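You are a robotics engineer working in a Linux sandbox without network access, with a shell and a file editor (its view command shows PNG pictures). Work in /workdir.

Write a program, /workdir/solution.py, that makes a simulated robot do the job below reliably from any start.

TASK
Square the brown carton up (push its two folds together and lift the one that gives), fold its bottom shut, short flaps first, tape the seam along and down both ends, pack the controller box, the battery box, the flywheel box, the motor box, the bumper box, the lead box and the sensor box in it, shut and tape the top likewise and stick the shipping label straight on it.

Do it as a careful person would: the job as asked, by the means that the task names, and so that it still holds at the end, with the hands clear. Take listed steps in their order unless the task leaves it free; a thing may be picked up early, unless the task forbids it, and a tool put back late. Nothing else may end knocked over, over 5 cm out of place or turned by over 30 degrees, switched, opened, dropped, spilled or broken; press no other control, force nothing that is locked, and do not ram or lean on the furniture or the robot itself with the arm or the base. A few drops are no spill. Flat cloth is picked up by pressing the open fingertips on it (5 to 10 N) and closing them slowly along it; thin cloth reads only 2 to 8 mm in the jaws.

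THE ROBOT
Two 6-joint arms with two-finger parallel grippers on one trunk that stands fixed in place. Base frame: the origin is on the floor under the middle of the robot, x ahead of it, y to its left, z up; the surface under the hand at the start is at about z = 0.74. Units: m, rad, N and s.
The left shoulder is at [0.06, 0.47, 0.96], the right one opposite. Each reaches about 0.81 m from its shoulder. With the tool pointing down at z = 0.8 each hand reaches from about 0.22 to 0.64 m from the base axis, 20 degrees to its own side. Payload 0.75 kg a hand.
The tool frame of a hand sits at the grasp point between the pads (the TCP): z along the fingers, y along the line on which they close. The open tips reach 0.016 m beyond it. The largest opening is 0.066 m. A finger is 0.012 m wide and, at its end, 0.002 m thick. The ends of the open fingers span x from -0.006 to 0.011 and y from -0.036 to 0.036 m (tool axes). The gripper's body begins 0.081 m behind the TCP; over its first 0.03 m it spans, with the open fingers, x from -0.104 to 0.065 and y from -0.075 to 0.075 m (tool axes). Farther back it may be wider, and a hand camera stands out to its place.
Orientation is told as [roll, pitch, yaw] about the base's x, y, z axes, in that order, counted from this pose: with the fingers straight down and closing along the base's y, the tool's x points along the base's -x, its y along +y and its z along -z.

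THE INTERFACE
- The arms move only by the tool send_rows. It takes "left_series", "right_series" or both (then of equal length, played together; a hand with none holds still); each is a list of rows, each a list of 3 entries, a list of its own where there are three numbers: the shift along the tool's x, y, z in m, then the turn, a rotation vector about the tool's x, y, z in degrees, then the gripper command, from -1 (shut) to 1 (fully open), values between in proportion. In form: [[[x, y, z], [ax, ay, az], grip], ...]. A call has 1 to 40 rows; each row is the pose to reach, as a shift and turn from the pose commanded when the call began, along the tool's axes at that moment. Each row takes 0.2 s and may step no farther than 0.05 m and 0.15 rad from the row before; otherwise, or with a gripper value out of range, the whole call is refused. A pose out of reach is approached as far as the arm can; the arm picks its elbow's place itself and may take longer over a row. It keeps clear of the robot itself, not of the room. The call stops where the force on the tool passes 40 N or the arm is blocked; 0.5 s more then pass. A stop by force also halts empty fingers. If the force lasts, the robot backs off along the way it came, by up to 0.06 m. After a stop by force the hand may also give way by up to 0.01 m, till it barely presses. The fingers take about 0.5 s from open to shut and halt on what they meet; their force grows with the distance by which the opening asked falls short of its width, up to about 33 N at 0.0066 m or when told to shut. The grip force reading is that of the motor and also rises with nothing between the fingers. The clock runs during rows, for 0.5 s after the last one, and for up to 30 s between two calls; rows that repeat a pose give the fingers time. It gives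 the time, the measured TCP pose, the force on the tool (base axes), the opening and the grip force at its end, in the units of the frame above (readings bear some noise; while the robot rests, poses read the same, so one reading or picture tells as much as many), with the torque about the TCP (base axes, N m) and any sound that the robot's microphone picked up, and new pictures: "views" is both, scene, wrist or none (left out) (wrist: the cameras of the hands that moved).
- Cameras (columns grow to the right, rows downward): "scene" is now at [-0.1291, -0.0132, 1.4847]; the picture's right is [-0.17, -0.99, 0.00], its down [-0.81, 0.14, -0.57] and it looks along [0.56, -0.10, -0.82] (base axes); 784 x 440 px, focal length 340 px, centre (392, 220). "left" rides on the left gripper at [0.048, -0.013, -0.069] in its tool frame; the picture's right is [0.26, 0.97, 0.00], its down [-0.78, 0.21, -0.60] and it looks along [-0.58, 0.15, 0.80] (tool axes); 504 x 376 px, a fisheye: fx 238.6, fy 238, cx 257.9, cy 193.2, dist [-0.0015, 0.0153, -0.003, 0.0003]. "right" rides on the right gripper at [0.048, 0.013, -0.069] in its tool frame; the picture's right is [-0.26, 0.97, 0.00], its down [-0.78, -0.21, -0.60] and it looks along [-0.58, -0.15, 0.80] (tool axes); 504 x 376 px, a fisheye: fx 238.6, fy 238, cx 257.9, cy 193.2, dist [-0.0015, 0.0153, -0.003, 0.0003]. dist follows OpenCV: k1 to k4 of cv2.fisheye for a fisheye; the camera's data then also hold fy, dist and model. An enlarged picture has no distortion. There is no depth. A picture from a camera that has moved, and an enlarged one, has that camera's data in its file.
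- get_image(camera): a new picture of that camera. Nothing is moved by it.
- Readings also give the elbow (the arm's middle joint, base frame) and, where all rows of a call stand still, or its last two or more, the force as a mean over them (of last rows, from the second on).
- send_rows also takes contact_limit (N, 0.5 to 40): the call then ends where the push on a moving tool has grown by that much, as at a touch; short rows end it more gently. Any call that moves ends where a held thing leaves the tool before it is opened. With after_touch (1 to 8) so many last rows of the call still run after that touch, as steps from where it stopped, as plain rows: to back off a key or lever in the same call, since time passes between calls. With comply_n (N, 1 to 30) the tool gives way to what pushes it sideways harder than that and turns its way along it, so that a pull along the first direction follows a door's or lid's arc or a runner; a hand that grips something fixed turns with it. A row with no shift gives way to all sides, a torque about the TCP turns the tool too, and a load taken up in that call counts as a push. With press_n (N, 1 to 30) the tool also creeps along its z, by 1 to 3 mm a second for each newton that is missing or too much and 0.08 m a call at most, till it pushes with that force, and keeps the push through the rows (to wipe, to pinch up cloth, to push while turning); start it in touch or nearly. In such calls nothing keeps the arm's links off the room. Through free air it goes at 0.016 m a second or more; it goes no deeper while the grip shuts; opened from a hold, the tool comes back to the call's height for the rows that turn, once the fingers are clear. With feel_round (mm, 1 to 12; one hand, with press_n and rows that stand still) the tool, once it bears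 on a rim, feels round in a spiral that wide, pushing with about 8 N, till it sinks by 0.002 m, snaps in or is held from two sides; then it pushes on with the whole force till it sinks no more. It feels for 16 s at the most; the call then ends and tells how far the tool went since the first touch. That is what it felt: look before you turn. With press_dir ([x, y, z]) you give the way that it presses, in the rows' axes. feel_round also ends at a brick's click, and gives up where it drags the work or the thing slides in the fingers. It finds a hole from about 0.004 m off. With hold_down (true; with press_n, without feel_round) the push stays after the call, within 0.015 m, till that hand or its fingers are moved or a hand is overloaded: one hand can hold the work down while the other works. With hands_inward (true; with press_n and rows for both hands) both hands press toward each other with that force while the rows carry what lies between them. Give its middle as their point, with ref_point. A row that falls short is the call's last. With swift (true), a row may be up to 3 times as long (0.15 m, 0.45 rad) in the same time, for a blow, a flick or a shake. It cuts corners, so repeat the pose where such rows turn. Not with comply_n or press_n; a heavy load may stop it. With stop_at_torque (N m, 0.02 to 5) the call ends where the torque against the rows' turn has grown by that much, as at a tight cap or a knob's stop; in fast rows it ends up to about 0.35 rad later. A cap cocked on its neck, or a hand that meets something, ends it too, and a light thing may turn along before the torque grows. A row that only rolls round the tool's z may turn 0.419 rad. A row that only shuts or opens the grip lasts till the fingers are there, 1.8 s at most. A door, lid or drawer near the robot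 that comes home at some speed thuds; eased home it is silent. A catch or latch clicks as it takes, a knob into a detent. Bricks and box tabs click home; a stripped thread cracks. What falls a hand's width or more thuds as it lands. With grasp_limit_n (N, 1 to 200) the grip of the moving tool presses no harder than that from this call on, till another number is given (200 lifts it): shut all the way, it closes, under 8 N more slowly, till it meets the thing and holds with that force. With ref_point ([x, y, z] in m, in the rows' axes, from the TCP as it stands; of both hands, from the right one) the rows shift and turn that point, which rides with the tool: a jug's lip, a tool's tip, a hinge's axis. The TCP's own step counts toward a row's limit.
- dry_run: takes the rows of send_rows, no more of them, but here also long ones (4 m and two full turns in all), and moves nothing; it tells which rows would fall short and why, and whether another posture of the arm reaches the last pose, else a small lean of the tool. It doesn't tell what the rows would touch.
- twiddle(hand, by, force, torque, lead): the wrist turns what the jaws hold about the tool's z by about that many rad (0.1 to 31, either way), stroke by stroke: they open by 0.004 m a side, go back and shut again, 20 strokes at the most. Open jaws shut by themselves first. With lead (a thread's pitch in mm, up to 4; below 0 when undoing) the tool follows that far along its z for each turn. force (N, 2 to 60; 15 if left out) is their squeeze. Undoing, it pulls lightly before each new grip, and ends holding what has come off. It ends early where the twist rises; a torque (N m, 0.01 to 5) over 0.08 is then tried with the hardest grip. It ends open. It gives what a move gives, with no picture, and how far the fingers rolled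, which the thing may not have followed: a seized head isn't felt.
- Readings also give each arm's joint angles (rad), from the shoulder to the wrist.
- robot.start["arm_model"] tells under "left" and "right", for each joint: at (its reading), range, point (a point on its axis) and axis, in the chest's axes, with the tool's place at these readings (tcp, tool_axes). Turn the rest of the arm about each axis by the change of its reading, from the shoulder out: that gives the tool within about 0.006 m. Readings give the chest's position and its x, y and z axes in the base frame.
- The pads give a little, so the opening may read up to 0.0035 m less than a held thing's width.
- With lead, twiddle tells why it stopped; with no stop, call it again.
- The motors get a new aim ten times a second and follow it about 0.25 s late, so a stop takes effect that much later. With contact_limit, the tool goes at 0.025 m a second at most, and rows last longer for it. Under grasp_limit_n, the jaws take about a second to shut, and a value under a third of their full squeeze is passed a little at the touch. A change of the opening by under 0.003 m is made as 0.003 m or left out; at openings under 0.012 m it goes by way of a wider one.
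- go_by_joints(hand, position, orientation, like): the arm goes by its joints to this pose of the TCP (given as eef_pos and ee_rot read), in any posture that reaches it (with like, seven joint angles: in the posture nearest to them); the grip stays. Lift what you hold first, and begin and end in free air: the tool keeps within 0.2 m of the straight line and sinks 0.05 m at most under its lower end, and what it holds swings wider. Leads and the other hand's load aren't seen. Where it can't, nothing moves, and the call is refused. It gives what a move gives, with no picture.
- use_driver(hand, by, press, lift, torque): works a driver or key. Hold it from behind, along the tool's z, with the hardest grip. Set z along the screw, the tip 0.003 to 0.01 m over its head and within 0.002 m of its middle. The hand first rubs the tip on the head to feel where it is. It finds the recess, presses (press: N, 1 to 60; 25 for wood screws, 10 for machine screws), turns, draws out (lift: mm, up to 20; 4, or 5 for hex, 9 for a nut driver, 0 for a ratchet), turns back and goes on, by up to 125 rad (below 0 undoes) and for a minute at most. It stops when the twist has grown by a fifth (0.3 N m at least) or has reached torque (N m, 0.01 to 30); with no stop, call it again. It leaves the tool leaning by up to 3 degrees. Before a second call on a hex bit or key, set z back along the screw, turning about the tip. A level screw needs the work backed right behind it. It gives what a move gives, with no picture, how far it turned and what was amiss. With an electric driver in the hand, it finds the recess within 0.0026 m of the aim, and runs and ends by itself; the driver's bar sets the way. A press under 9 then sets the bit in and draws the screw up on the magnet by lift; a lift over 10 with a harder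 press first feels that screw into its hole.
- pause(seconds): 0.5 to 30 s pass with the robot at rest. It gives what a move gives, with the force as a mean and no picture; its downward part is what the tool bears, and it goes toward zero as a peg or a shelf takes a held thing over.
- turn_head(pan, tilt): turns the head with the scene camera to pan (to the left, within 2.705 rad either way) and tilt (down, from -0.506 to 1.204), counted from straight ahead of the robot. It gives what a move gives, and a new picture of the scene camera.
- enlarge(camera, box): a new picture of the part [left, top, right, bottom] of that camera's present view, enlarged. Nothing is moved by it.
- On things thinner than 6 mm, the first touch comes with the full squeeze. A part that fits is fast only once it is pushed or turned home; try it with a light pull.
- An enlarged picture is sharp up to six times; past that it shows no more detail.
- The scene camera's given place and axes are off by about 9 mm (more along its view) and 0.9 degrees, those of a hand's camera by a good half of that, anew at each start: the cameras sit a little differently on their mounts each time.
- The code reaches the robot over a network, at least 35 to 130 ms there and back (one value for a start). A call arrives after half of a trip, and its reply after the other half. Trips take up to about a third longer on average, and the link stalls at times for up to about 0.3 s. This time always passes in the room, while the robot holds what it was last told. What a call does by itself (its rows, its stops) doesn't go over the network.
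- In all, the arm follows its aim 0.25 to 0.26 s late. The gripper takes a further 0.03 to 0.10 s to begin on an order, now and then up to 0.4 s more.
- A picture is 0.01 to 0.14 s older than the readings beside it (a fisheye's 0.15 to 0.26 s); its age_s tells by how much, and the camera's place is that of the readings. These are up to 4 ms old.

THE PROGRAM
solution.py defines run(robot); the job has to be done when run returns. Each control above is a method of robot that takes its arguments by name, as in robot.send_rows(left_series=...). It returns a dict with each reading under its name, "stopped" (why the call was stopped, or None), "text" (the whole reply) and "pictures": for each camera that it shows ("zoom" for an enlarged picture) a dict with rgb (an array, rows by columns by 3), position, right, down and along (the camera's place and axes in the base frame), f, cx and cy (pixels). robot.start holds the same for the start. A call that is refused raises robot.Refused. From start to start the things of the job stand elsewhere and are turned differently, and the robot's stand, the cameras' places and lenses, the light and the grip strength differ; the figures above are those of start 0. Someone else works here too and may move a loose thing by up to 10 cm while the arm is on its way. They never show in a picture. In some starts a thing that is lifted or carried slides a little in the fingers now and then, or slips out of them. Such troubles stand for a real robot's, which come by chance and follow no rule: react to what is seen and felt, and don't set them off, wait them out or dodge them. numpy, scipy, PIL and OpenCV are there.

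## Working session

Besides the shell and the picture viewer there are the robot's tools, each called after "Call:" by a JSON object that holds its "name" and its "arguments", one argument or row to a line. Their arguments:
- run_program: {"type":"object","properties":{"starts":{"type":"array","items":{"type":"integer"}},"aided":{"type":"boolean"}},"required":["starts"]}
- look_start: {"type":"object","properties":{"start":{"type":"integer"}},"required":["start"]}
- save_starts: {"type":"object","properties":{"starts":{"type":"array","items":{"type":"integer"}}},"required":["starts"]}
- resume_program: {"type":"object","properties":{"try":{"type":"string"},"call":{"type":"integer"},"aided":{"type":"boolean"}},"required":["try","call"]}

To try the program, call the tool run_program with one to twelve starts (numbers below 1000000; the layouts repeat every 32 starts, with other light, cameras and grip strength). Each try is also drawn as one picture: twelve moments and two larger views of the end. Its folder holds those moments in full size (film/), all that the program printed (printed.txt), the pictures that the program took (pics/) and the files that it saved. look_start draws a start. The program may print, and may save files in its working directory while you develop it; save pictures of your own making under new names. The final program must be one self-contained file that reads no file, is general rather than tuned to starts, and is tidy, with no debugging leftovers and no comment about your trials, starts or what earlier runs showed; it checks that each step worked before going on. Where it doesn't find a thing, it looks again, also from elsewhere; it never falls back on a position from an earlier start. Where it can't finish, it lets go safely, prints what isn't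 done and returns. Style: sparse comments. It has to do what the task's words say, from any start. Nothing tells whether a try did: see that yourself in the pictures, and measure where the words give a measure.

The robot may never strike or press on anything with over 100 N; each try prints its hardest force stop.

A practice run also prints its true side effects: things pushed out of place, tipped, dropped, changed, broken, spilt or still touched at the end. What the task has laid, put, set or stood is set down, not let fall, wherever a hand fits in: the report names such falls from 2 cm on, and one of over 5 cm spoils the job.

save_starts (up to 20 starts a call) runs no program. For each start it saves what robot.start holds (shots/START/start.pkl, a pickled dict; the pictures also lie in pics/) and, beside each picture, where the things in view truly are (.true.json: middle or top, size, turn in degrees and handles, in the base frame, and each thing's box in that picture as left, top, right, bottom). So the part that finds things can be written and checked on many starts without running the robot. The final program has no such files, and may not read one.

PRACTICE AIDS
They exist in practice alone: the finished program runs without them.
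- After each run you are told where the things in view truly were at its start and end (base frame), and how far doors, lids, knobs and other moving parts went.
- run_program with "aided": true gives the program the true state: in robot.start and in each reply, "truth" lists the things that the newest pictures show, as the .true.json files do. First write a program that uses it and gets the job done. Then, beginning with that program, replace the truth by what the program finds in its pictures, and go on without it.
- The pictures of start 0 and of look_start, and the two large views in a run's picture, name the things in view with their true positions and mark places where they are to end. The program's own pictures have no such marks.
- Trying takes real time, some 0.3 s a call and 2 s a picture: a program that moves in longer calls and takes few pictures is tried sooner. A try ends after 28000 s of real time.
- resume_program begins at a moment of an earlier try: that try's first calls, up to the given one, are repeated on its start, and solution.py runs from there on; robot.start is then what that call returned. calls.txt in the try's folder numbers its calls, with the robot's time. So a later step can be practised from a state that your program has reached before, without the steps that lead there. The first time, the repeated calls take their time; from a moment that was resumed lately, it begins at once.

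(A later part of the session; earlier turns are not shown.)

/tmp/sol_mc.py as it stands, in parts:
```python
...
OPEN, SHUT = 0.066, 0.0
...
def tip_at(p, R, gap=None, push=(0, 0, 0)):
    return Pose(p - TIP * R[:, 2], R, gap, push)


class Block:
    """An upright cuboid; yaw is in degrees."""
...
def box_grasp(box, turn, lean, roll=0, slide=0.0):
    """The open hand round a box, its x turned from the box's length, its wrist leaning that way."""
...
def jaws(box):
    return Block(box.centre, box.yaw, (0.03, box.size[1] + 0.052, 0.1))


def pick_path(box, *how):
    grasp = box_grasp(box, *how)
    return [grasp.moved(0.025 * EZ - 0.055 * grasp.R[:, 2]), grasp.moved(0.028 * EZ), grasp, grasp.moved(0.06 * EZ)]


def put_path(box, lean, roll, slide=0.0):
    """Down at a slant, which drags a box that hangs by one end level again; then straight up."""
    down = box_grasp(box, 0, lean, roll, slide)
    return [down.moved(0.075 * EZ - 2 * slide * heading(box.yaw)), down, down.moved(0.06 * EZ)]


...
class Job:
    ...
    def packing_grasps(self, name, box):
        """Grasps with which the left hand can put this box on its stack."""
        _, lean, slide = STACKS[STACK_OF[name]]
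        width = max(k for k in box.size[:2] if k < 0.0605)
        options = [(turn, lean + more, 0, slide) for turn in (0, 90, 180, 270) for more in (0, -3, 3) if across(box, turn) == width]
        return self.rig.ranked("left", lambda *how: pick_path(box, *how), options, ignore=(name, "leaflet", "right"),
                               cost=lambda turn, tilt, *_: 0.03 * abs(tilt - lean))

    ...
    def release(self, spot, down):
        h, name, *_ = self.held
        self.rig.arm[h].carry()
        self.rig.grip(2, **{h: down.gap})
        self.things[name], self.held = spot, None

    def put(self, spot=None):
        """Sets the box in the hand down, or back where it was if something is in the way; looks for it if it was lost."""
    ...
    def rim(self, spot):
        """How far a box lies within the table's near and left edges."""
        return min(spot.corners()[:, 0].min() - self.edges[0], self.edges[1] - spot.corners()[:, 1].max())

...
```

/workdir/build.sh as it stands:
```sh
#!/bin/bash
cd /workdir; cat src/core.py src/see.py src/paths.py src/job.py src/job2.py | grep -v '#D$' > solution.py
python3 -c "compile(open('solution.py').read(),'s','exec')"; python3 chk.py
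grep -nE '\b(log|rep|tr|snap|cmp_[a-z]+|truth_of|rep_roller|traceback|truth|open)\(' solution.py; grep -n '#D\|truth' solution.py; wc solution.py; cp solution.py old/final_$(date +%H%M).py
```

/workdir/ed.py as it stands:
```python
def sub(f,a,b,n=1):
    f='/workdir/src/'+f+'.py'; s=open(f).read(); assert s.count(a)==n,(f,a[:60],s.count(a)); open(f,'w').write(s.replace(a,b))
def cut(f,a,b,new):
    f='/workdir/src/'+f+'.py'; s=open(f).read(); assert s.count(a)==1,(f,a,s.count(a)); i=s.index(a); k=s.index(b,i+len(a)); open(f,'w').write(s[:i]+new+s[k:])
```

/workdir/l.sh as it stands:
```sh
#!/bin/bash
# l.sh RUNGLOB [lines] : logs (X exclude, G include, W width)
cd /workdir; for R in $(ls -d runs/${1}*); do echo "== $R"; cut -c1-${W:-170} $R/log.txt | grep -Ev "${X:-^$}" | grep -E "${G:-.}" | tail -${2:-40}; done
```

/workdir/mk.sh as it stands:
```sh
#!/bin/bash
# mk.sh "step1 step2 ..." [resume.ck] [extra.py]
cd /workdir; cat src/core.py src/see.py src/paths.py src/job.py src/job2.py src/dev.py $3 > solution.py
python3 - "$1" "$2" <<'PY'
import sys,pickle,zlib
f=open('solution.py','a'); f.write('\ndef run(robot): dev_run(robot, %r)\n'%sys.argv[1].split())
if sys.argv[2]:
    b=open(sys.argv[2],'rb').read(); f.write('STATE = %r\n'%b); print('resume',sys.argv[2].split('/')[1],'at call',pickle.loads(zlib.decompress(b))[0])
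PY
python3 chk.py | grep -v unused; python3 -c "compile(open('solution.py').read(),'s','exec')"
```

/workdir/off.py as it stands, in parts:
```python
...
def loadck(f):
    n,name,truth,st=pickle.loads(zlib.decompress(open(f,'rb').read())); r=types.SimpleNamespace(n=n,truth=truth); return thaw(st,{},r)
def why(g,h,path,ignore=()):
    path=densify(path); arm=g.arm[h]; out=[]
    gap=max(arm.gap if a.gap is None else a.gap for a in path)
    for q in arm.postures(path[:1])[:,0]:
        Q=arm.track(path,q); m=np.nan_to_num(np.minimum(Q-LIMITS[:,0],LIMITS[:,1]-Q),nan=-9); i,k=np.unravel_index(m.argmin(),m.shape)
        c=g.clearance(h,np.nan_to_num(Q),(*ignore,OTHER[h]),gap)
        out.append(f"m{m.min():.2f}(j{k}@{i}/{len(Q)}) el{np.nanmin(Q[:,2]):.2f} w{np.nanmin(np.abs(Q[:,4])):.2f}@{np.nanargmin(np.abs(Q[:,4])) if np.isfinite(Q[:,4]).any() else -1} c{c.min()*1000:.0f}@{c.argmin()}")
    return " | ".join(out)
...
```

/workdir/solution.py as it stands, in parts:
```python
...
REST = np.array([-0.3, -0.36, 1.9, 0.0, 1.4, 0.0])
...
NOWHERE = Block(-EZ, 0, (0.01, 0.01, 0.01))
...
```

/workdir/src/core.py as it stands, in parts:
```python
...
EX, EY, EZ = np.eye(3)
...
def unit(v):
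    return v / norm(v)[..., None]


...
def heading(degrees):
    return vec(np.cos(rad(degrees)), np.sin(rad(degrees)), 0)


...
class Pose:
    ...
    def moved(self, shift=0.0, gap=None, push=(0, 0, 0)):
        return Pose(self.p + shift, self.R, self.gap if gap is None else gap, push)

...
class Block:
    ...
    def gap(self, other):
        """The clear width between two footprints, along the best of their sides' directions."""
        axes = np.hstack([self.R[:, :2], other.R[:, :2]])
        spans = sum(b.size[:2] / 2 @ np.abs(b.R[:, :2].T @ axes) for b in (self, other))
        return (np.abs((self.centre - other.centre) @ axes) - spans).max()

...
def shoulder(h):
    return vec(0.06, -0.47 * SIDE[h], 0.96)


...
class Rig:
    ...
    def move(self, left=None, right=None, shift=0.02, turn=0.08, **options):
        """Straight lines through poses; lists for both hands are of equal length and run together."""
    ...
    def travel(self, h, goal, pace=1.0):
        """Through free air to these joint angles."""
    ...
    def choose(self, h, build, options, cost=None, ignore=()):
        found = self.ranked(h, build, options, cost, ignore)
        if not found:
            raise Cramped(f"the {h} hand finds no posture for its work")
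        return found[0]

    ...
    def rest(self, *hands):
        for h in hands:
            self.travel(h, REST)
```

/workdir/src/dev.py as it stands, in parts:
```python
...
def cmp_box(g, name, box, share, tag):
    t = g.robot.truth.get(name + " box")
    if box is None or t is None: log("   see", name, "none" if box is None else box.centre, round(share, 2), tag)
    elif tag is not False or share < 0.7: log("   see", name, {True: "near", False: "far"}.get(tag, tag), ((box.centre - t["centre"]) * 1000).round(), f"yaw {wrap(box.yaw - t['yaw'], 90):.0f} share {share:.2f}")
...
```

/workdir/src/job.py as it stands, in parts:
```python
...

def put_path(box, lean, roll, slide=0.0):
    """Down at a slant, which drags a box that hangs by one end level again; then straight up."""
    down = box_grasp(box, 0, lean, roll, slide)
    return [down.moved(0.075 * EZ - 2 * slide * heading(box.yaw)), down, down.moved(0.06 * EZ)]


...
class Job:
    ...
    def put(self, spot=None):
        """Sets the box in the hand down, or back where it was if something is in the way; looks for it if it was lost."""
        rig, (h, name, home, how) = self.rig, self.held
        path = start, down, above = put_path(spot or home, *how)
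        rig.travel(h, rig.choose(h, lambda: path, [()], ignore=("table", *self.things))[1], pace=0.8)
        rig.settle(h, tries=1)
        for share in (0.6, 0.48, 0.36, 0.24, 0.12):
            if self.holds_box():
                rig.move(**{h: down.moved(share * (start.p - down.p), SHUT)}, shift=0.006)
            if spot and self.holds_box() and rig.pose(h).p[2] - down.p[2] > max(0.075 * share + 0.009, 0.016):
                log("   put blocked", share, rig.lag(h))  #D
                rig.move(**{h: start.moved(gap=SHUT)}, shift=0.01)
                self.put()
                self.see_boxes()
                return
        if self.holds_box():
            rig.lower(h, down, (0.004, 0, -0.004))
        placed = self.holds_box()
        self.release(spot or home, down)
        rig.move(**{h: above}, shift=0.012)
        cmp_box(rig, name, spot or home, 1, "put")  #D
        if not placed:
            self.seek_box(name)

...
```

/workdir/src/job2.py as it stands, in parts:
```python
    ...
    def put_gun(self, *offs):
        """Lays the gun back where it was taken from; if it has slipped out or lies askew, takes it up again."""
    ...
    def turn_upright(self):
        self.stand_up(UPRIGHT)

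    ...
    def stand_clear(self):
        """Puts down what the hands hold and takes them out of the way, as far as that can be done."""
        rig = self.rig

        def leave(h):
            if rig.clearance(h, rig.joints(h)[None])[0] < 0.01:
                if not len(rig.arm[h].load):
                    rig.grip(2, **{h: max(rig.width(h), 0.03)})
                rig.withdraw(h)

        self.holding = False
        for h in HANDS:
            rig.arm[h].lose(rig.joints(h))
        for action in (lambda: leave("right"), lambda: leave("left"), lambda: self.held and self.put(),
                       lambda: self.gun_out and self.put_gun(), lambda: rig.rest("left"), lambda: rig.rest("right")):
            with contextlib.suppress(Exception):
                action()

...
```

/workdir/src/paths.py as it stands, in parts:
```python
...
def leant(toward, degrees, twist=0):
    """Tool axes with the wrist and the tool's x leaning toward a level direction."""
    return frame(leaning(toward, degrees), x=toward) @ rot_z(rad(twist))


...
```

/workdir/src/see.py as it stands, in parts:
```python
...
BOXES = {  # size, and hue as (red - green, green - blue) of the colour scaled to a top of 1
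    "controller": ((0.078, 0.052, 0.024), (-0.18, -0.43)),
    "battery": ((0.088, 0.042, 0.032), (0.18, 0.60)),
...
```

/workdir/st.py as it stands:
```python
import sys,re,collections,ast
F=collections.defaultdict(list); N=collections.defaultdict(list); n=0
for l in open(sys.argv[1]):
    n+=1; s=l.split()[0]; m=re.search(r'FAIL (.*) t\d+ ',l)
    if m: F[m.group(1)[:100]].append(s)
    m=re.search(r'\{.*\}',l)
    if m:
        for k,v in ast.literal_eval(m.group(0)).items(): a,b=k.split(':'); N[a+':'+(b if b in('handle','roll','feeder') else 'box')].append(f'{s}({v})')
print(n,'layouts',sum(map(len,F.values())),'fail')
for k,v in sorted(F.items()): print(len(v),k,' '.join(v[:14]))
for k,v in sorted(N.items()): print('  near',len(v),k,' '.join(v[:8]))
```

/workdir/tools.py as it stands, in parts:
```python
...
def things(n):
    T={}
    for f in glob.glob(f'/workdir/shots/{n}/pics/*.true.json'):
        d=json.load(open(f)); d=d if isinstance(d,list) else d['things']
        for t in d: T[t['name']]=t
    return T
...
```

```bash
cd /workdir && grep -n "def " off.py && sed -n '/def loadck/,/^def /p;/def why/,/^def /p' off.py && sed -n '/^def stowing/,/^def /p' src/paths.py && sed -n '/    def clearance/,/    def rate/p' src/core.py
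```

```text
4:def loadck(f):
6:def why(g,h,path,ignore=()):
14:def sview(j,f):
16:def overlay(v,field,pieces,reach=.004):
20:def grey(f): return np.dstack([np.where(np.isnan(f),0,f*255),np.nan_to_num(f)*255,np.where(np.isnan(f),160,f*255)]).astype(np.uint8)
def loadck(f):
    n,name,truth,st=pickle.loads(zlib.decompress(open(f,'rb').read())); r=types.SimpleNamespace(n=n,truth=truth); return thaw(st,{},r)
def why(g,h,path,ignore=()):
def why(g,h,path,ignore=()):
    path=densify(path); arm=g.arm[h]; out=[]
    gap=max(arm.gap if a.gap is None else a.gap for a in path)
    for q in arm.postures(path[:1])[:,0]:
        Q=arm.track(path,q); m=np.nan_to_num(np.minimum(Q-LIMITS[:,0],LIMITS[:,1]-Q),nan=-9); i,k=np.unravel_index(m.argmin(),m.shape)
        c=g.clearance(h,np.nan_to_num(Q),(*ignore,OTHER[h]),gap)
        out.append(f"m{m.min():.2f}(j{k}@{i}/{len(Q)}) el{np.nanmin(Q[:,2]):.2f} w{np.nanmin(np.abs(Q[:,4])):.2f}@{np.nanargmin(np.abs(Q[:,4])) if np.isfinite(Q[:,4]).any() else -1} c{c.min()*1000:.0f}@{c.argmin()}")
    return " | ".join(out)
def sview(j,f):
def stowing(carton, spot, lean, slide):
    """Down the carton's middle, where the hand has room, and only then along to the box's place."""
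    down = box_grasp(spot, 0, lean, 0, slide)
    along = (down.p - carton.centre) @ carton.out(LEFT)

    def pose(share, z, start_lean=12):
        at = down.p + (1 - share) * (0.004 - along) * carton.out(LEFT)
        return Pose(vec(*at[:2], z), leant(carton.out(LEFT), start_lean + share * (lean - start_lean)), down.gap)

    low = TABLE + (0.102 if along > 0 else 0.085)
    return [pose(0, TABLE + 0.27, 26), pose(0.1, TABLE + 0.16), pose(0.92, max(low, down.p[2] + 0.03)), down.moved(0.02 * EZ), down]


def wedging(carton):
    def clearance(self, h, Q, ignore=(), gap=None):
        """Least distance of the arm and its load from the table, the things and the other arm, for each posture."""
        centres, radii = self.arm[h].balls(Q, gap)
        height = centres[..., 2] - TABLE + 0.015 * (np.arange(len(radii)) < 4)
        gaps = [height + ("table" in ignore)] + [b.distance(centres) for name, b in self.things.items() if name not in ignore]
        if OTHER[h] not in ignore:
            theirs, sizes = self.arm[OTHER[h]].balls(self.joints(OTHER[h])[None])
            gaps.append((norm(centres[:, :, None] - theirs[0]) - sizes).min(-1))
        column = shoulder(h) + (centres[:, -1] - shoulder(h)) * vec(-0.2, 0, 0.2, 0.4, 0.6)[:, None, None]
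        own = (norm(centres[:, :-5] - column[:, :, None]) - radii[:-5]).min((0, 2)) - 0.07
        return np.minimum((np.min(gaps, 0) - radii).min(-1), own)

    def route(self, h, goal):
        """Joint angles to go through; a load is kept low and over the middle of the table."""
        start = self.arm[h].want
        ends = self.clearance(h, np.array([start, goal])) - 0.003

        def free(a, b):
            Q = np.linspace(a, b, int(np.abs((b - a) * vec(25, 25, 20, 8, 10, 6)).max()) + 3)
            need = np.minimum(ends[0] + 0.02 * norm(Q - start), ends[1] + 0.02 * norm(Q - goal))
            return (self.clearance(h, Q) > np.minimum(need, 0.02)).all()

        if free(start, goal):
            return [goal]
        out, back = [], []
        for spread in (0.15, 0.3, 0.5, 0.8):
            mix = np.clip(self.random.uniform(-0.3, 1.3, (80, 1)), 0, 1)
            vias = start + (goal - start) * mix + self.random.normal(0, spread, (80, 6)) - spread * np.eye(6)[1]
            vias = vias[(margin(vias) > 0.1) & (self.clearance(h, vias) > 0.03)]
            tips = fk(h, vias)[0]
            lengths = norm(vias - start) + norm(vias - goal) + 6 * (tips[:, 2] + abs(tips[:, 0] - 0.45)) * bool(len(self.arm[h].load))
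            for via in vias[np.argsort(lengths)[:30]]:
                reached, leads = free(start, via), free(via, goal)
                if reached and leads:
                    return [via, goal]
                out, back = out + [via] * int(reached), back + [via] * int(leads)
            for a, b in sorted(itertools.product(out, back), key=lambda ab: norm(ab[0] - ab[1]))[:20]:
                if free(a, b):
                    return [a, b, goal]
        raise Cramped(f"no free way for the {h} arm")

    def jump(self, h, q):
        """The robot's own joint move: it passes the straight wrist, and leaves the command exactly known."""
        arm = self.arm[h]
        sent = arm.command(q, np.zeros(3))
        p, R = fk(h, sent)[:2]
        try:
            self.last = self.robot.go_by_joints(hand=h, position=p.tolist(), like=np.insert(sent, 2, 0).tolist(),
                                                orientation=Rotation.from_matrix(R @ DOWN).as_euler("xyz").tolist())
        except self.robot.Refused:
            log("   jump", np.degrees(self.joints(h)).round(), np.degrees(q).round())  #D
            arm.lose(self.joints(h))
            return False
        if self.last["stopped"] or np.abs(self.joints(h) - sent).max() > 0.3:
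            arm.lose(self.joints(h))
            return False
        arm.sent, arm.anchored = sent, True
        return True

    def swing(self, h, goal, pace):
        arm = self.arm[h]
        start = arm.want
        if start[4] * goal[4] < 0 or min(abs(start[4]), abs(goal[4])) < 0.2:
            n = self.rows_needed(h, start, goal, 0.25, 1.5)
            if all(self.jump(h, q) for q in np.linspace(start, goal, n + 1)[1:]):
                return True
            if self.last["stopped"]:
                return False
            start, pace = arm.want, 0.5
        n = self.rows_needed(h, start, goal, 0.034 * pace, 0.1 * pace) + 2
        ease = [t - np.sin(2 * np.pi * t) / (4 * np.pi) for t in np.arange(1, n + 1) / n]
        return self.play({h: [(start + (goal - start) * t, arm.gap, np.zeros(3)) for t in ease]})

    def travel(self, h, goal, pace=1.0):
        """Through free air to these joint angles."""
        arm = self.arm[h]
        for _ in range(4):
            arm.trim = np.zeros(6)
            if np.abs(goal - arm.want).max() < 1e-3 or all(self.swing(h, q, pace) for q in self.route(h, goal)):
                if not arm.anchored:
                    self.jump(h, goal)
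                return
        raise Failed(f"the {h} arm is held up on its way")

    def rate(self, h, path, ignore=(), wrists=(0, 1)):
```

```bash
cd /workdir && cat > /tmp/a.py <<'E'
from off import *
j=loadck('runs/137_start75/turn_upright.ck')
b=j.things['controller']; print(b.centre,b.yaw,b.size)
g=j.rig
for how,q in j.packing_grasps('controller',b)[:2]:
    home=Block(b.centre,b.yaw+how[0],b.size)
    print(how, why(g,'left',pick_path(b,*how),('controller','leaflet')))
    print(why(g,'left',put_path(home,*how[1:]),('table',*j.things)))
E
PYTHONPATH=. python3 /tmp/a.py
```

```text
Traceback (most recent call last):
  File "/tmp/a.py", line 1, in <module>
    from off import *
  File "/workdir/off.py", line 1, in <module>
    exec(open('/workdir/plan1.py').read().split("if __name__")[0])
    ~~~~^^^^^^^^^^^^^^^^^^^^^^^^^^^^^^^^^^^^^^^^^^^^^^^^^^^^^^^^^^
  File "<string>", line 2, in <module>
  File "<string>", line 2, in <module>
  File "<string>", line 7, in <module>
ModuleNotFoundError: No module named 'cv2'
```

```bash
cd /workdir && echo $PYTHONPATH; PYTHONPATH=.:$PYTHONPATH python3 /tmp/a.py
```

```text
[0.629 0.137 0.752] 105.85331617861074 [0.078 0.052 0.024]
(0, 26, 0, 0.024) m0.08(j1@3/6) el0.71 w1.05@3 c10@3 | m0.08(j1@3/6) el0.71 w1.00@3 c10@3
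m-9.00(j1@0/6) elnan wnan@-1 c314@3 | m-9.00(j1@0/6) elnan wnan@-1 c314@3
(0, 29, 0, 0.024) m0.10(j1@3/7) el0.78 w0.99@3 c9@3 | m0.10(j1@3/7) el0.78 w0.94@3 c9@3
m-9.00(j1@0/7) elnan wnan@-1 c314@3 | m-9.00(j1@0/7) elnan wnan@-1 c314@3/workdir/off.py:12: RuntimeWarning: All-NaN slice encountered
  out.append(f"m{m.min():.2f}(j{k}@{i}/{len(Q)}) el{np.nanmin(Q[:,2]):.2f} w{np.nanmin(np.abs(Q[:,4])):.2f}@{np.nanargmin(np.abs(Q[:,4])) if np.isfinite(Q[:,4]).any() else -1} c{c.min()*1000:.0f}@{c.argmin()}")
```

```bash
cd /workdir && cat > /tmp/e.py <<'E'
from ed import *
sub('job','''def put_path(box, lean, roll, slide=0.0):
    """Down at a slant, which drags a box that hangs by one end level again; then straight up."""
    down = box_grasp(box, 0, lean, roll, slide)
    return [down.moved(0.075 * EZ - 2 * slide * heading(box.yaw)), down, down.moved(0.06 * EZ)]
''','''def put_path(box, lean, roll, slide=0.0, slant=1):
    """Down at a slant, which drags a box that hangs by one end level again; then straight up."""
    down = box_grasp(box, 0, lean, roll, slide)
    above = down.moved(0.06 * EZ)
    return [above.moved(slant * (0.015 * EZ - 2 * slide * heading(box.yaw))), down, above]
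''')
sub('job','''        path = start, down, above = put_path(spot or home, *how)
        rig.travel(h, rig.choose(h, lambda: path, [()], ignore=("table", *self.things))[1], pace=0.8)
''','''        inward = unit((shoulder(h) - home.centre) * (1, 1, 0))
        nearer = [Block(home.centre + by * inward, home.yaw, home.size) for by in (0.025, 0.05)]
        places = [spot] if spot else [home] + [p for p in nearer if self.rim(p) > 0.02 and all(jaws(p).gap(b) > 0 and p.gap(b) > 0.012 for b in self.things.values())]
        (place, slant), q = rig.choose(h, lambda place, slant: put_path(place, *how, slant=slant), itertools.product(places, (1, 0)),
                                       lambda place, slant: places.index(place) - 4 * slant, ("table", *self.things))
        start, down, above = put_path(place, *how, slant=slant)
        rig.travel(h, q, pace=0.8)
''')
sub('job','''        self.release(spot or home, down)
        rig.move(**{h: above}, shift=0.012)
        cmp_box(rig, name, spot or home, 1, "put")  #D
''','''        self.release(place, down)
        rig.move(**{h: above}, shift=0.012)
        cmp_box(rig, name, place, 1, "put")  #D
''')
sub('job2','''        for action in (lambda: leave("right"), lambda: leave("left"), lambda: self.held and self.put(),
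                       lambda: self.gun_out and self.put_gun(), lambda: rig.rest("left"), lambda: rig.rest("right")):
''','''        for action in 2 * (lambda: leave("right"), lambda: leave("left"), lambda: self.held and self.put(),
                           lambda: self.gun_out and self.put_gun(), lambda: rig.rest("left"), lambda: rig.rest("right")):
''')
E
python3 /tmp/e.py; sed -n '/^class Block/,/^class /p' src/core.py | head -50; grep -n "def rest" -A12 src/core.py;  grep -n "def withdraw" -A16 src/core.py
```

```text
class Block:
    """An upright cuboid; yaw is in degrees."""

    def __init__(self, centre, yaw, size):
        self.centre, self.yaw, self.size = np.array(centre, float), yaw, np.array(size, float)
        self.R = rot_z(rad(yaw))

    @property
    def top(self):
        return self.centre[2] + self.size[2] / 2

    def corners(self):
        return self.centre + (CORNERS * self.size / 2) @ self.R.T

    def gap(self, other):
        """The clear width between two footprints, along the best of their sides' directions."""
        axes = np.hstack([self.R[:, :2], other.R[:, :2]])
        spans = sum(b.size[:2] / 2 @ np.abs(b.R[:, :2].T @ axes) for b in (self, other))
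        return (np.abs((self.centre - other.centre) @ axes) - spans).max()

    def distance(self, points):
        d = np.abs((points - self.centre) @ self.R) - self.size / 2
        return norm(np.maximum(d, 0)) + np.minimum(d.max(-1), 0)


# ------------------------------------------------------------------ kinematics

def shoulder(h):
    return vec(0.06, -0.47 * SIDE[h], 0.96)


def fk(h, q):
    """TCP, tool axes, elbow and wrist centre at the joint angles q (one set or many)."""
    q, s = np.moveaxis(q, -1, 0), SIDE[h]
    A = rot_z(s * q[0])
    elbow = shoulder(h) + A @ rot_y(q[1]) @ vec(0.06, 0, 0.3)
    B = A @ rot_y(q[1] + q[2])
    wrist = elbow + 0.3 * B[..., 2]
    R = B @ rot_z(s * q[3]) @ rot_y(q[4]) @ rot_z(s * q[5])
    return wrist + 0.1997 * R[..., 2], R, elbow, wrist


def ik(h, p, R):
    """Both wrist postures for one pose or many; NaN where the arm is too short."""
    s = SIDE[h]
    d = p - 0.1997 * R[..., 2] - shoulder(h)
    upper, fore, crank = np.hypot(0.06, 0.3), 0.3, np.arctan(0.2)
    c = (norm(d) ** 2 - upper ** 2 - fore ** 2) / (2 * upper * fore)
    bend, turn = np.arccos(np.where(np.abs(c) < 1, c, np.nan)), np.arctan2(d[..., 1], d[..., 0])
    lean = (np.arctan2(norm(d[..., :2]), d[..., 2]) - crank
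539:    def rest(self, *hands):
540-        for h in hands:
541-            self.travel(h, REST)
534:    def withdraw(self, *hands, by=0.06):
535-        """Lets go of any push, and draws the hands back along their fingers and a little up."""
536-        paths = {h: [self.aim(h).moved(k * (0.3 * EZ - self.aim(h).R[:, 2])) for k in (0.0, by)] for h in hands}
537-        self.move(**paths, shift=0.012)
538-
539-    def rest(self, *hands):
540-        for h in hands:
541-            self.travel(h, REST)
```

```bash
cd /workdir && grep -B12 -A10 "STOP" runs/137_start69/log.txt | cut -c1-170; echo; grep -B10 -A8 "STOP" runs/137_start72/log.txt | cut -c1-170
```

```text
pinch #490 t=1036 l tip[0.315 0.064 0.882] e[ 0.  1. -1.] r[ 0.  0. -0.] F[-1.  5.  3.] w2.8
pinch #490 t=1036 r tip[ 0.333 -0.178  0.888] e[-0.  2.  5.] r[ 1. -0. -0.] F[-1. -3.  1.] w2.5
stood #491 t=1042 l tip[0.368 0.079 0.896] e[-2. -3.  5.] r[-1.  0. -1.] F[-0. -2. 12.] w2.8
stood #491 t=1042 r tip[ 0.435 -0.155  0.898] e[ 1. -1.  7.] r[ 1. -0. -0.] F[ 4.  1. 10.] w2.8
CK turn_upright #495 t=1055
   carton [ 0.348 -0.051] 104 (0, 0, 0, 0) share 0.94 err [-0. -5.] -1 tilt None bb90 bw88 fb90 lb90 lw92 rb92 rw92
   carton [ 0.349 -0.051] 104 (0, 0, 0, 0) share 0.86 err [ 1. -5.] -1 tilt None bb90 bw88 fb90 lb90 lw92 rb92 rw92
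drag (0, 0, 1)
pinch #504 t=1068 r tip[ 0.265 -0.072  0.895] e[ 2.  0. -0.] r[-0.  0. -0.] F[0. 1. 9.] w2.5
   carton [ 0.372 -0.003] 121 (0, 0, 0, 0) share 0.97 err [ 2. -5.] -1 tilt None bb90 bw88 fb90 lb90 lw92 rb92 rw92
pack controller (180, 29, 0, 0.024)
   see controller near [ 2. -2.  0.] yaw -0 share 0.98
   #519 send_rows STOP stopped in row 1 (left hand): the force on the tool passed its limit at 40 N (the readings are from after the stop); the
   grasp controller left (180, 29, 0, 0.024) finger-truth y -24 box [ 10. -25.   0.] lag [0. 0. 0.] w -44.7
   #520 send_rows: left hand out of reach, approached as far as the arm can: row 4 (row 4: the arm can't take that pose from this posture; short by 0.006 m and 0.017 rad)
   see battery none 0.0 False
   see battery none 0.0 False
pack controller []
shift controller left (180, 0, 0) [0.444 0.42  0.752] 0
   see controller near [ 1. -2.  0.] yaw -0 share 0.92
   grasp controller left (180, 0, 0) finger-truth y -2 box [ 1. -3.  0.] lag [ 2. -1. -0.] w -1.6
   lowered -4 [-1. -0. -4.]
   see controller put [ 3. -2.  0.] yaw 0 share 1.00

  #446 f8 tw-0 read[-121   17  -48] true[-136  -79  -47] psi164 yw-19 F[-6 -2 -6] w21.6
  #447 f0 tw-0 read[-162   32  -46] true[-177  -63  -47] psi163 yw-19 F[ 3  3 -3] w21.6
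  #449 f0 tw-0 read[-137   30  -49] true[-152  -65  -47] psi163 yw-19 F[-5 -3 -7] w21.6
  #450 f2 tw-0 read[-132   28  -48] true[-148  -68  -50] psi163 yw-19 F[-4 -3 -6] w21.6
  #451 f3 tw-0 read[-129   29  -47] true[-144  -66  -48] psi163 yw-19 F[-3 -4 -6] w21.6
  #452 f4 tw-0 read[-125   30  -47] true[-140  -67  -48] psi163 yw-19 F[-3 -2 -7] w21.6
  #453 f6 tw-0 read[-122   30  -48] true[-137  -66  -49] psi163 yw-19 F[-4 -2 -7] w21.6
  #454 f8 tw-0 read[-122   30  -48] true[-136  -66  -48] psi163 yw-19 F[-5 -3 -7] w21.6
  #455 f0 tw-0 read[-161   32  -47] true[-176  -65  -47] psi163 yw-19 F[ 4  2 -3] w21.6
  #456 f0 tw-0 read[-169   31   -6] true[-184  -63   -3] psi138 yw-19 F[ 0 -0 -5] w21.6
   #463 send_rows STOP stopped in row 4 (right hand): the force on the tool passed its limit at 40 N (the readings are from after the stop); th
   carton [ 0.403 -0.144] 123 (90, 90, 90, 90) share 0.93 err [-4.  2.] 0 tilt None bb90 bw88 fb90 lb93 lw92 rb94 rw92
   gun share 1.00 (array([0., 6.]), 1)
   gun share 1.00 (array([0., 7.]), 1)
gun #478 t=954 r tip[ 0.472 -0.553  0.752] e[ 2. -0. -0.] r[-0. -0.  0.] F[-3. -0.  3.] w21.7
slant 16
  #489 f0 tw-0 read[-164    7  -47] true[-170    5  -44] psi164 yw-2 F[ 4  3 -3] w21.7
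  #491 f0 tw-0 read[-138    2  -47] true[-145    2  -44] psi166 yw-2 F[-3 -3 -7] w21.7
  #492 f2 tw-0 read[-136    2  -48] true[-142    2  -44] psi166 yw-2 F[-5 -3 -7] w21.7
```

```bash
cd /workdir && ./mk.sh "pack" runs/137_start75/turn_upright.ck && (python3 mc.py 'range(1000,1030)' > /tmp/x.txt 2>&1; python3 st.py /tmp/x.txt | tail -12)
```

```text
resume 137_start75 at call 529
undefined self top
30 layouts 0 fail
```

Call:
{"name": "resume_program", "arguments": {
  "try": "137_start75",
  "call": 529,
  "aided": true
}}

```text
start 75: the program ran to its end; ended at 1535 s after 247 calls; force stops 1, the hardest at 47 N; side effects: none; picture: runs/138_start75/film.png
truly, at the start (base frame, m): brown carton middle [0.417, -0.005, 0.742], turned -90.0 degrees; controller box middle [0.618, 0.136, 0.752], turned -88.0 degrees; brown carton inside top [0.372, -0.005, 0.828], turned -90.0 degrees; battery box middle [0.414, 0.182, 0.756], turned -91.0 degrees; flywheel box middle [0.65, 0.247, 0.75], turned -83.0 degrees; motor box middle [0.296, 0.331, 0.759], turned 24.0 degrees; bumper box middle [0.417, 0.359, 0.754], turned -29.0 degrees; lead box middle [0.632, -0.101, 0.753], turned 69.0 degrees; sensor box middle [0.54, 0.175, 0.751], turned -18.0 degrees; shipping label middle [0.667, -0.29, 0.815], turned -90.0 degrees; brown carton back wall middle [0.417, -0.175, 0.752], turned to 178.0 degrees (shut 90.0, open 0.0); brown carton back bottom flap middle [0.323, -0.175, 0.752], turned to 0.0 degrees (shut 90.0, open 0.0); brown carton back top flap middle [0.511, -0.175, 0.752], turned to 0.0 degrees (shut 90.0, open 0.0); brown carton front bottom flap middle [0.323, -0.005, 0.742], turned to 0.0 degrees (shut 90.0, open 0.0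); brown carton left wall middle [0.417, 0.03, 0.749], turned to 2.0 degrees (shut 90.0, open 0.0); brown carton left bottom flap middle [0.327, 0.03, 0.749], turned to 0.0 degrees (shut 90.0, open 0.0)
truly, at the end (base frame, m): brown carton middle [0.285, -0.049, 0.792], turned 121.0 degrees; controller box middle [0.385, -0.05, 0.759], turned -59.0 degrees; brown carton inside top [0.359, -0.005, 0.748], turned 121.0 degrees; battery box middle [0.401, -0.068, 0.787], turned -58.0 degrees; flywheel box middle [0.352, 0.005, 0.767], turned 30.0 degrees; motor box middle [0.317, 0.057, 0.766], turned -65.0 degrees; bumper box middle [0.331, 0.046, 0.799], turned -62.0 degrees; lead box middle [0.32, 0.062, 0.826], turned -59.0 degrees; sensor box middle [0.361, -0.001, 0.807], turned 48.0 degrees; shipping label middle [0.667, -0.29, 0.815], turned -90.0 degrees; red tape gun middle [0.436, -0.404, 0.769], turned 6.0 degrees
truly, parts that move: brown carton back wall turns from 90 (shut) to 0 (open) degrees: 178 at the start, 45 to 178 on the way, 88.2 at the end; brown carton back bottom flap turns from 90 (shut) to 0 (open) degrees: 0 at the start, -0.1 to 90.4 on the way, 90 at the end; brown carton back top flap turns from 90 (shut) to 0 (open) degrees: 0 at the start, -1.5 to 1.7 on the way, -0.9 at the end; brown carton front bottom flap turns from 90 (shut) to 0 (open) degrees: 0 at the start, 0 to 90.4 on the way, 90 at the end; brown carton left wall turns from 90 (shut) to 0 (open) degrees: 2 at the start, 2 to 135 on the way, 91.8 at the end; brown carton left bottom flap turns from 90 (shut) to 0 (open) degrees: 0 at the start, -1.6 to 152.9 on the way, 89.7 at the end; brown carton left top flap turns from 90 (shut) to 0 (open) degrees: 0 at the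 start, 0 to 0.5 on the way, 0.5 at the end; brown carton front top flap turns from 90 (shut) to 0 (open) degrees: 0 at the start, -1.3 to 1.8 on the way, -0.3 at the end
```

```bash
cd /workdir && X='lowered' W=150 ./l.sh '138_*' 200 | grep -v "   carton" | head -90
```

```text
== runs/138_start75
drag (0, 0, 1)
pinch #537 t=1141 r tip[ 0.267 -0.078  0.892] e[-0. -2. -3.] r[-0.  0.  0.] F[ 1. -0.  6.] w2.3
pack controller (0, 26, 0, 0.024)
   see controller near [6. 3. 0.] yaw 0 share 0.99
   grasp controller left (0, 26, 0, 0.024) finger-truth y 7 box [6. 4. 0.] lag [-1.  5. -7.] w -2.2
   swing 32 0.023 0.23
   held shift [31. -8. 22.] tilt 53
   see controller put [ 6.  7. -1.] yaw -0 share 0.01
pack battery []
shift battery left (180, 0, 0) [0.334 0.465 0.756] 90
   see battery near [4. 3. 0.] yaw 0 share 0.96
   grasp battery left (180, 0, 0) finger-truth y 3 box [4. 2. 0.] lag [ 2. -1.  1.] w -1.0
   see battery put [2. 3. 0.] yaw 1 share 1.00
pack battery (0, 26, 0, 0.024)
   see battery near [2. 1. 0.] yaw 0 share 0.98
   grasp battery left (0, 26, 0, 0.024) finger-truth y 2 box [4. 2. 0.] lag [2. 1. 0.] w -0.6
drag (0, 0, 1)
pinch #607 t=1260 r tip[ 0.31  -0.073  0.897] e[-0. -1.  2.] r[ 0. -0.  0.] F[-1.  1.  8.] w2.3
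   swing 0 0.0 0.57
   held shift [ 2. -6. -0.] tilt 1
   see battery put [6. 2. 9.] yaw -1 share -0.01
pack flywheel []
shift flywheel left (90, 30, 0) [0.334 0.48  0.75 ] 90
   see flywheel near [6. 6. 0.] yaw 1 share 0.76
   grasp flywheel left (90, 30, 0) finger-truth y 5 box [5. 5. 0.] lag [-2. -1. -1.] w -1.3
   #641 go_by_joints REFUSED it found no way there; nothing moved
   jump [ 13.  25. 100. -78.   9.  40.] [  -4.   18.  116. -113.  -23.   43.]
   see flywheel put [3. 1. 0.] yaw 0 share 1.00
pack flywheel (180, 8, 0, 0.0)
   see flywheel near [4. 4. 0.] yaw 0 share 0.99
   grasp flywheel left (180, 8, 0, 0.0) finger-truth y -3 box [3. 4. 0.] lag [ 0. -1. -1.] w -1.3
   swing 8 0.0 0.59
   held shift [ 3. -7. -0.] tilt 18
   see flywheel put [  9.   4. -13.] yaw 0 share 0.02
pack motor (180, 8, 0, 0.0)
   see motor near [5. 4. 0.] yaw 0 share 1.00
   grasp motor left (180, 8, 0, 0.0) finger-truth y 1 box [5. 3. 0.] lag [-1. -1. -1.] w -1.0
   swing 8 0.0 0.5
   held shift [ 2. -7. -0.] tilt 18
   see motor put [ 52. -56.  37.] yaw 3 share 0.01
pack bumper (0, -14, 0, -0.02)
   see bumper near [4. 4. 0.] yaw 1 share 0.93
   grasp bumper left (0, -14, 0, -0.02) finger-truth y 5 box [4. 2. 0.] lag [ 0. -2.  1.] w -1.1
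   swing 0 0.0 0.64
   held shift [ 2. -6. -2.] tilt 40
   #719 send_rows STOP stopped in row 2 (left hand): the force on the tool passed its limit at 47 N (the readings are from after the stop); the
   see bumper put [ -2.  17. -39.] yaw 4 share 0.03
pack lead (180, -14, 0, -0.02)
   see lead near [4. 3. 0.] yaw 1 share 0.94
   grasp lead left (180, -14, 0, -0.02) finger-truth y 4 box [4. 3. 0.] lag [-0. -0.  2.] w -1.2
   swing 8 0.0 0.53
   held shift [ 3. -7. -3.] tilt 40
   see lead put [ 9.  1. -9.] yaw 1 share 0.01
pack sensor (270, 8, 0, 0.0)
   see sensor near [6. 4. 0.] yaw 0 share 0.95
   grasp sensor left (270, 8, 0, 0.0) finger-truth y 4 box [5. 4. 0.] lag [-0.  2. -2.] w -2.2
   swing 0 0.0 0.51
   held shift [ 3. -7. -0.] tilt 17
   see sensor put [ 5.  3. 31.] yaw -16 share -0.01
CK pack #775 t=1535
DONE
```

```bash
cd /workdir && sed -n '/def has_swung/,/    def /p' src/see.py; grep -h -A1 "swing " runs/13[0-8]_*/log.txt | grep -v "^--" | paste - - | awk '$2>=16 || $2<=-16' | sed 's/  */ /g' | sort -k2 -n | head -50; grep -h "swing " runs/13[0-8]_*/log.txt | wc -l; grep -n "^BOXES" -A3 src/*.py
```

```text
    def has_swung(self, name, hand, corners):
        """Whether the box in a hand has clearly swung round the pads; its corners are those it had in the tool frame."""
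        field = cv2.morphologyEx(self.box_field(name), cv2.MORPH_CLOSE, np.ones((9, 9), np.uint8)) - 0.4
        rim = np.linspace(corners[:, None], corners, 5).reshape(-1, 3)

        def cover(angle, slid):
 swing -64 0.001 0.46	 held shift [-3. -2. 2.] tilt 18
 swing -64 0.002 0.4	 held shift [-3. 2. 1.] tilt 18
 swing -32 0.021 0.4	 held shift [-1. 1. -2.] tilt 19
 swing -16 0.0 0.39	 held shift [ 3. -3. 1.] tilt 18
 swing -16 0.0 0.46	 held shift [ 0. -2. 1.] tilt 18
 swing -16 0.0 0.48	 held shift [-0. -3. -1.] tilt 18
 swing -16 0.0 0.48	 held shift [-3. 3. 2.] tilt 18
 swing -16 0.0 0.53	 held shift [ 3. -6. -3.] tilt 37
 swing 16 0.0 0.46	 held shift [-1. 1. 3.] tilt 17
 swing 16 0.0 0.47	 held shift [ 7. -6. -0.] tilt 18
 swing 16 0.0 0.47	 held shift [-0. 3. 3.] tilt 18
 swing 16 0.0 0.49	 held shift [ 1. -2. 2.] tilt 15
 swing 16 0.0 0.49	 held shift [ 5. -8. 2.] tilt 18
 swing 16 0.0 0.49	 held shift [ 6. -7. 3.] tilt 19
 swing 16 0.0 0.5	 held shift [ 2. -6. 1.] tilt 17
 swing 16 0.0 0.51	 held shift [ 5. -3. 0.] tilt 18
 swing 16 0.0 0.52	 held shift [ 3. -1. 0.] tilt 18
 swing 16 0.0 0.54	 held shift [ 1. -3. 2.] tilt 17
 swing 16 0.0 0.54	 held shift [ 2. -2. 5.] tilt 18
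 swing 32 0.005 0.54	 held shift [ 7. -5. 0.] tilt 40
 swing 32 0.011 0.2	 held shift [ 8. -7. 28.] tilt 18
 swing 32 0.023 0.23	 held shift [31. -8. 22.] tilt 53
 swing 40 0.002 0.43	 held shift [ 1. -3. 3.] tilt 17
 swing 72 0.004 0.35	 held shift [18. -6. 18.] tilt 1
 swing 72 0.009 0.48	 held shift [-1. -2. -1.] tilt 18
 swing 72 0.01 0.52	 held shift [-1. 2. -4.] tilt 19
 swing 72 0.017 0.49	 held shift [-0. -4. -3.] tilt 15
 swing 72 0.026 0.52	 held shift [-2. 2. -5.] tilt 19
 swing 72 0.035 0.45	 held shift [-1. -4. 2.] tilt 18
 swing 72 0.067 0.28	 held shift [35. -9. 23.] tilt 68
185
src/see.py:5:BOXES = {  # size, and hue as (red - green, green - blue) of the colour scaled to a top of 1
src/see.py-6-    "controller": ((0.078, 0.052, 0.024), (-0.18, -0.43)),
src/see.py-7-    "battery": ((0.088, 0.042, 0.032), (0.18, 0.60)),
src/see.py-8-    "flywheel": ((0.056, 0.056, 0.020), None),
```

```bash
cd /workdir && cat > /tmp/a.py <<'E'
from off import *
j=loadck('runs/137_start75/turn_upright.ck')
b=j.things['controller']
how,q=j.packing_grasps('controller',b)[0]
home=Block(b.centre,b.yaw+how[0],b.size)
j.held=('left','controller',home,how[1:]); j.things['controller']=NOWHERE
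g=j.rig
class Stop(Exception): pass
old=g.choose
def ch(*a,**k):
    r=old(*a,**k); print(r[0][0].centre,r[0][1]); raise Stop
g.choose=ch
g.joints=lambda h: REST
try: j.put()
except Stop: pass
E
python3 /tmp/a.py 2>&1 | tail -3; cp -r src old/src_139; ./build.sh; wc solution.py; awk 'length>150' solution.py | wc -l; awk '{ if (length>m) m=length } END {print m}' solution.py
```

```text
[0.629 0.137 0.752] 0
undefined self top
900:            logs = np.log([self.read(self.rgb[..., k], points[:, None] + patch).mean(1) for k in range(3)]).T
  2651  16622 137906 solution.py
  2651  16622 137906 solution.py
2
166
```

```bash
cd /workdir && awk 'length>145 {print FILENAME":"FNR": "length}' src/{core,see,paths,job,job2}.py | head -20; awk 'length>150' solution.py
```

```text
src/paths.py:16: 146
src/paths.py:31: 161
src/paths.py:253: 147
src/job.py:265: 166
src/job2.py:16: 147
src/job2.py:64: 261
src/job2.py:294: 258
src/job2.py:295: 147
src/job2.py:463: 186
src/job2.py:473: 147
src/job2.py:687: 148
src/job2.py:791: 147
src/job2.py:833: 147
src/job2.py:975: 158
        return tip_at(foot + (0.003 + clear) * EZ + (squeeze / 2 - 0.006 + clear * (90 - shear) / 90) * u, leant(-u, np.interp(shear, (35, 90), (27, 50))), SHUT)
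        places = [spot] if spot else [home] + [p for p in nearer if self.rim(p) > 0.02 and all(jaws(p).gap(b) > 0 and p.gap(b) > 0.012 for b in self.things.values())]
```

```bash
cd /workdir && cat > /tmp/e.py <<'E'
from ed import *
sub('job','''        nearer = [Block(home.centre + by * inward, home.yaw, home.size) for by in (0.025, 0.05)]
        places = [spot] if spot else [home] + [p for p in nearer if self.rim(p) > 0.02 and all(jaws(p).gap(b) > 0 and p.gap(b) > 0.012 for b in self.things.values())]
''','''        nearer = [Block(home.centre + by * inward, home.yaw, home.size) for by in (0.025, 0.05)]
        nearer = [p for p in nearer if self.rim(p) > 0.02 and all(min(jaws(p).gap(b), p.gap(b) - 0.012) > 0 for b in self.things.values())]
        places = [spot] if spot else [home, *nearer]
''')
sub('paths','''        return tip_at(foot + (0.003 + clear) * EZ + (squeeze / 2 - 0.006 + clear * (90 - shear) / 90) * u, leant(-u, np.interp(shear, (35, 90), (27, 50))), SHUT)
''','''        tip = foot + (0.003 + clear) * EZ + (squeeze / 2 - 0.006 + clear * (90 - shear) / 90) * u
        return tip_at(tip, leant(-u, np.interp(shear, (35, 90), (27, 50))), SHUT)
''')
E
python3 /tmp/e.py; sed -n 22,40p src/paths.py; ./build.sh
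```

```text
        return tip_at(fold + (squeeze / 2 - 0.004) * u + up * EZ, leant(-u, 27), SHUT)
    return tip_at(fold + (0.42 - squeeze / 2) * u + (0.002 + lift + up) * EZ, leant(-u, 10), SHUT)


def at_corner(h, foot, u, shear):
    """The left hand behind the tube's foot, soon clear of the table on which it would judder; the right one over the raised corner."""
    squeeze = np.interp(shear, (25, 60, 90, 100), (0.016, 0.008, 0.008, 0))
    if h == "left":
        clear = np.interp(shear, (28, 50, 90), (0, 0.007, 0.011))
        tip = foot + (0.003 + clear) * EZ + (squeeze / 2 - 0.006 + clear * (90 - shear) / 90) * u
        return tip_at(tip, leant(-u, np.interp(shear, (35, 90), (27, 50))), SHUT)
    up = u * np.cos(rad(shear)) + EZ * np.sin(rad(shear))
    R = leant(-u, np.interp(shear, (30, 90, 115), (10, 27, 38)))
    down = np.interp(shear, (70, 97), (0, 0.012)) * unit(up + EZ)
    return tip_at(foot + (0.244 - squeeze / 2) * u + 0.17 * up + 0.008 * EZ + R @ vec(-0.011, 0, 0.014) - down, R, SHUT)


def raising(h, fold, u, first, slide):
    """Poses that take the tube from one angle to square, while its foot slides."""
undefined self top
900:            logs = np.log([self.read(self.rgb[..., k], points[:, None] + patch).mean(1) for k in range(3)]).T
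  2653  16626 137950 solution.py
```

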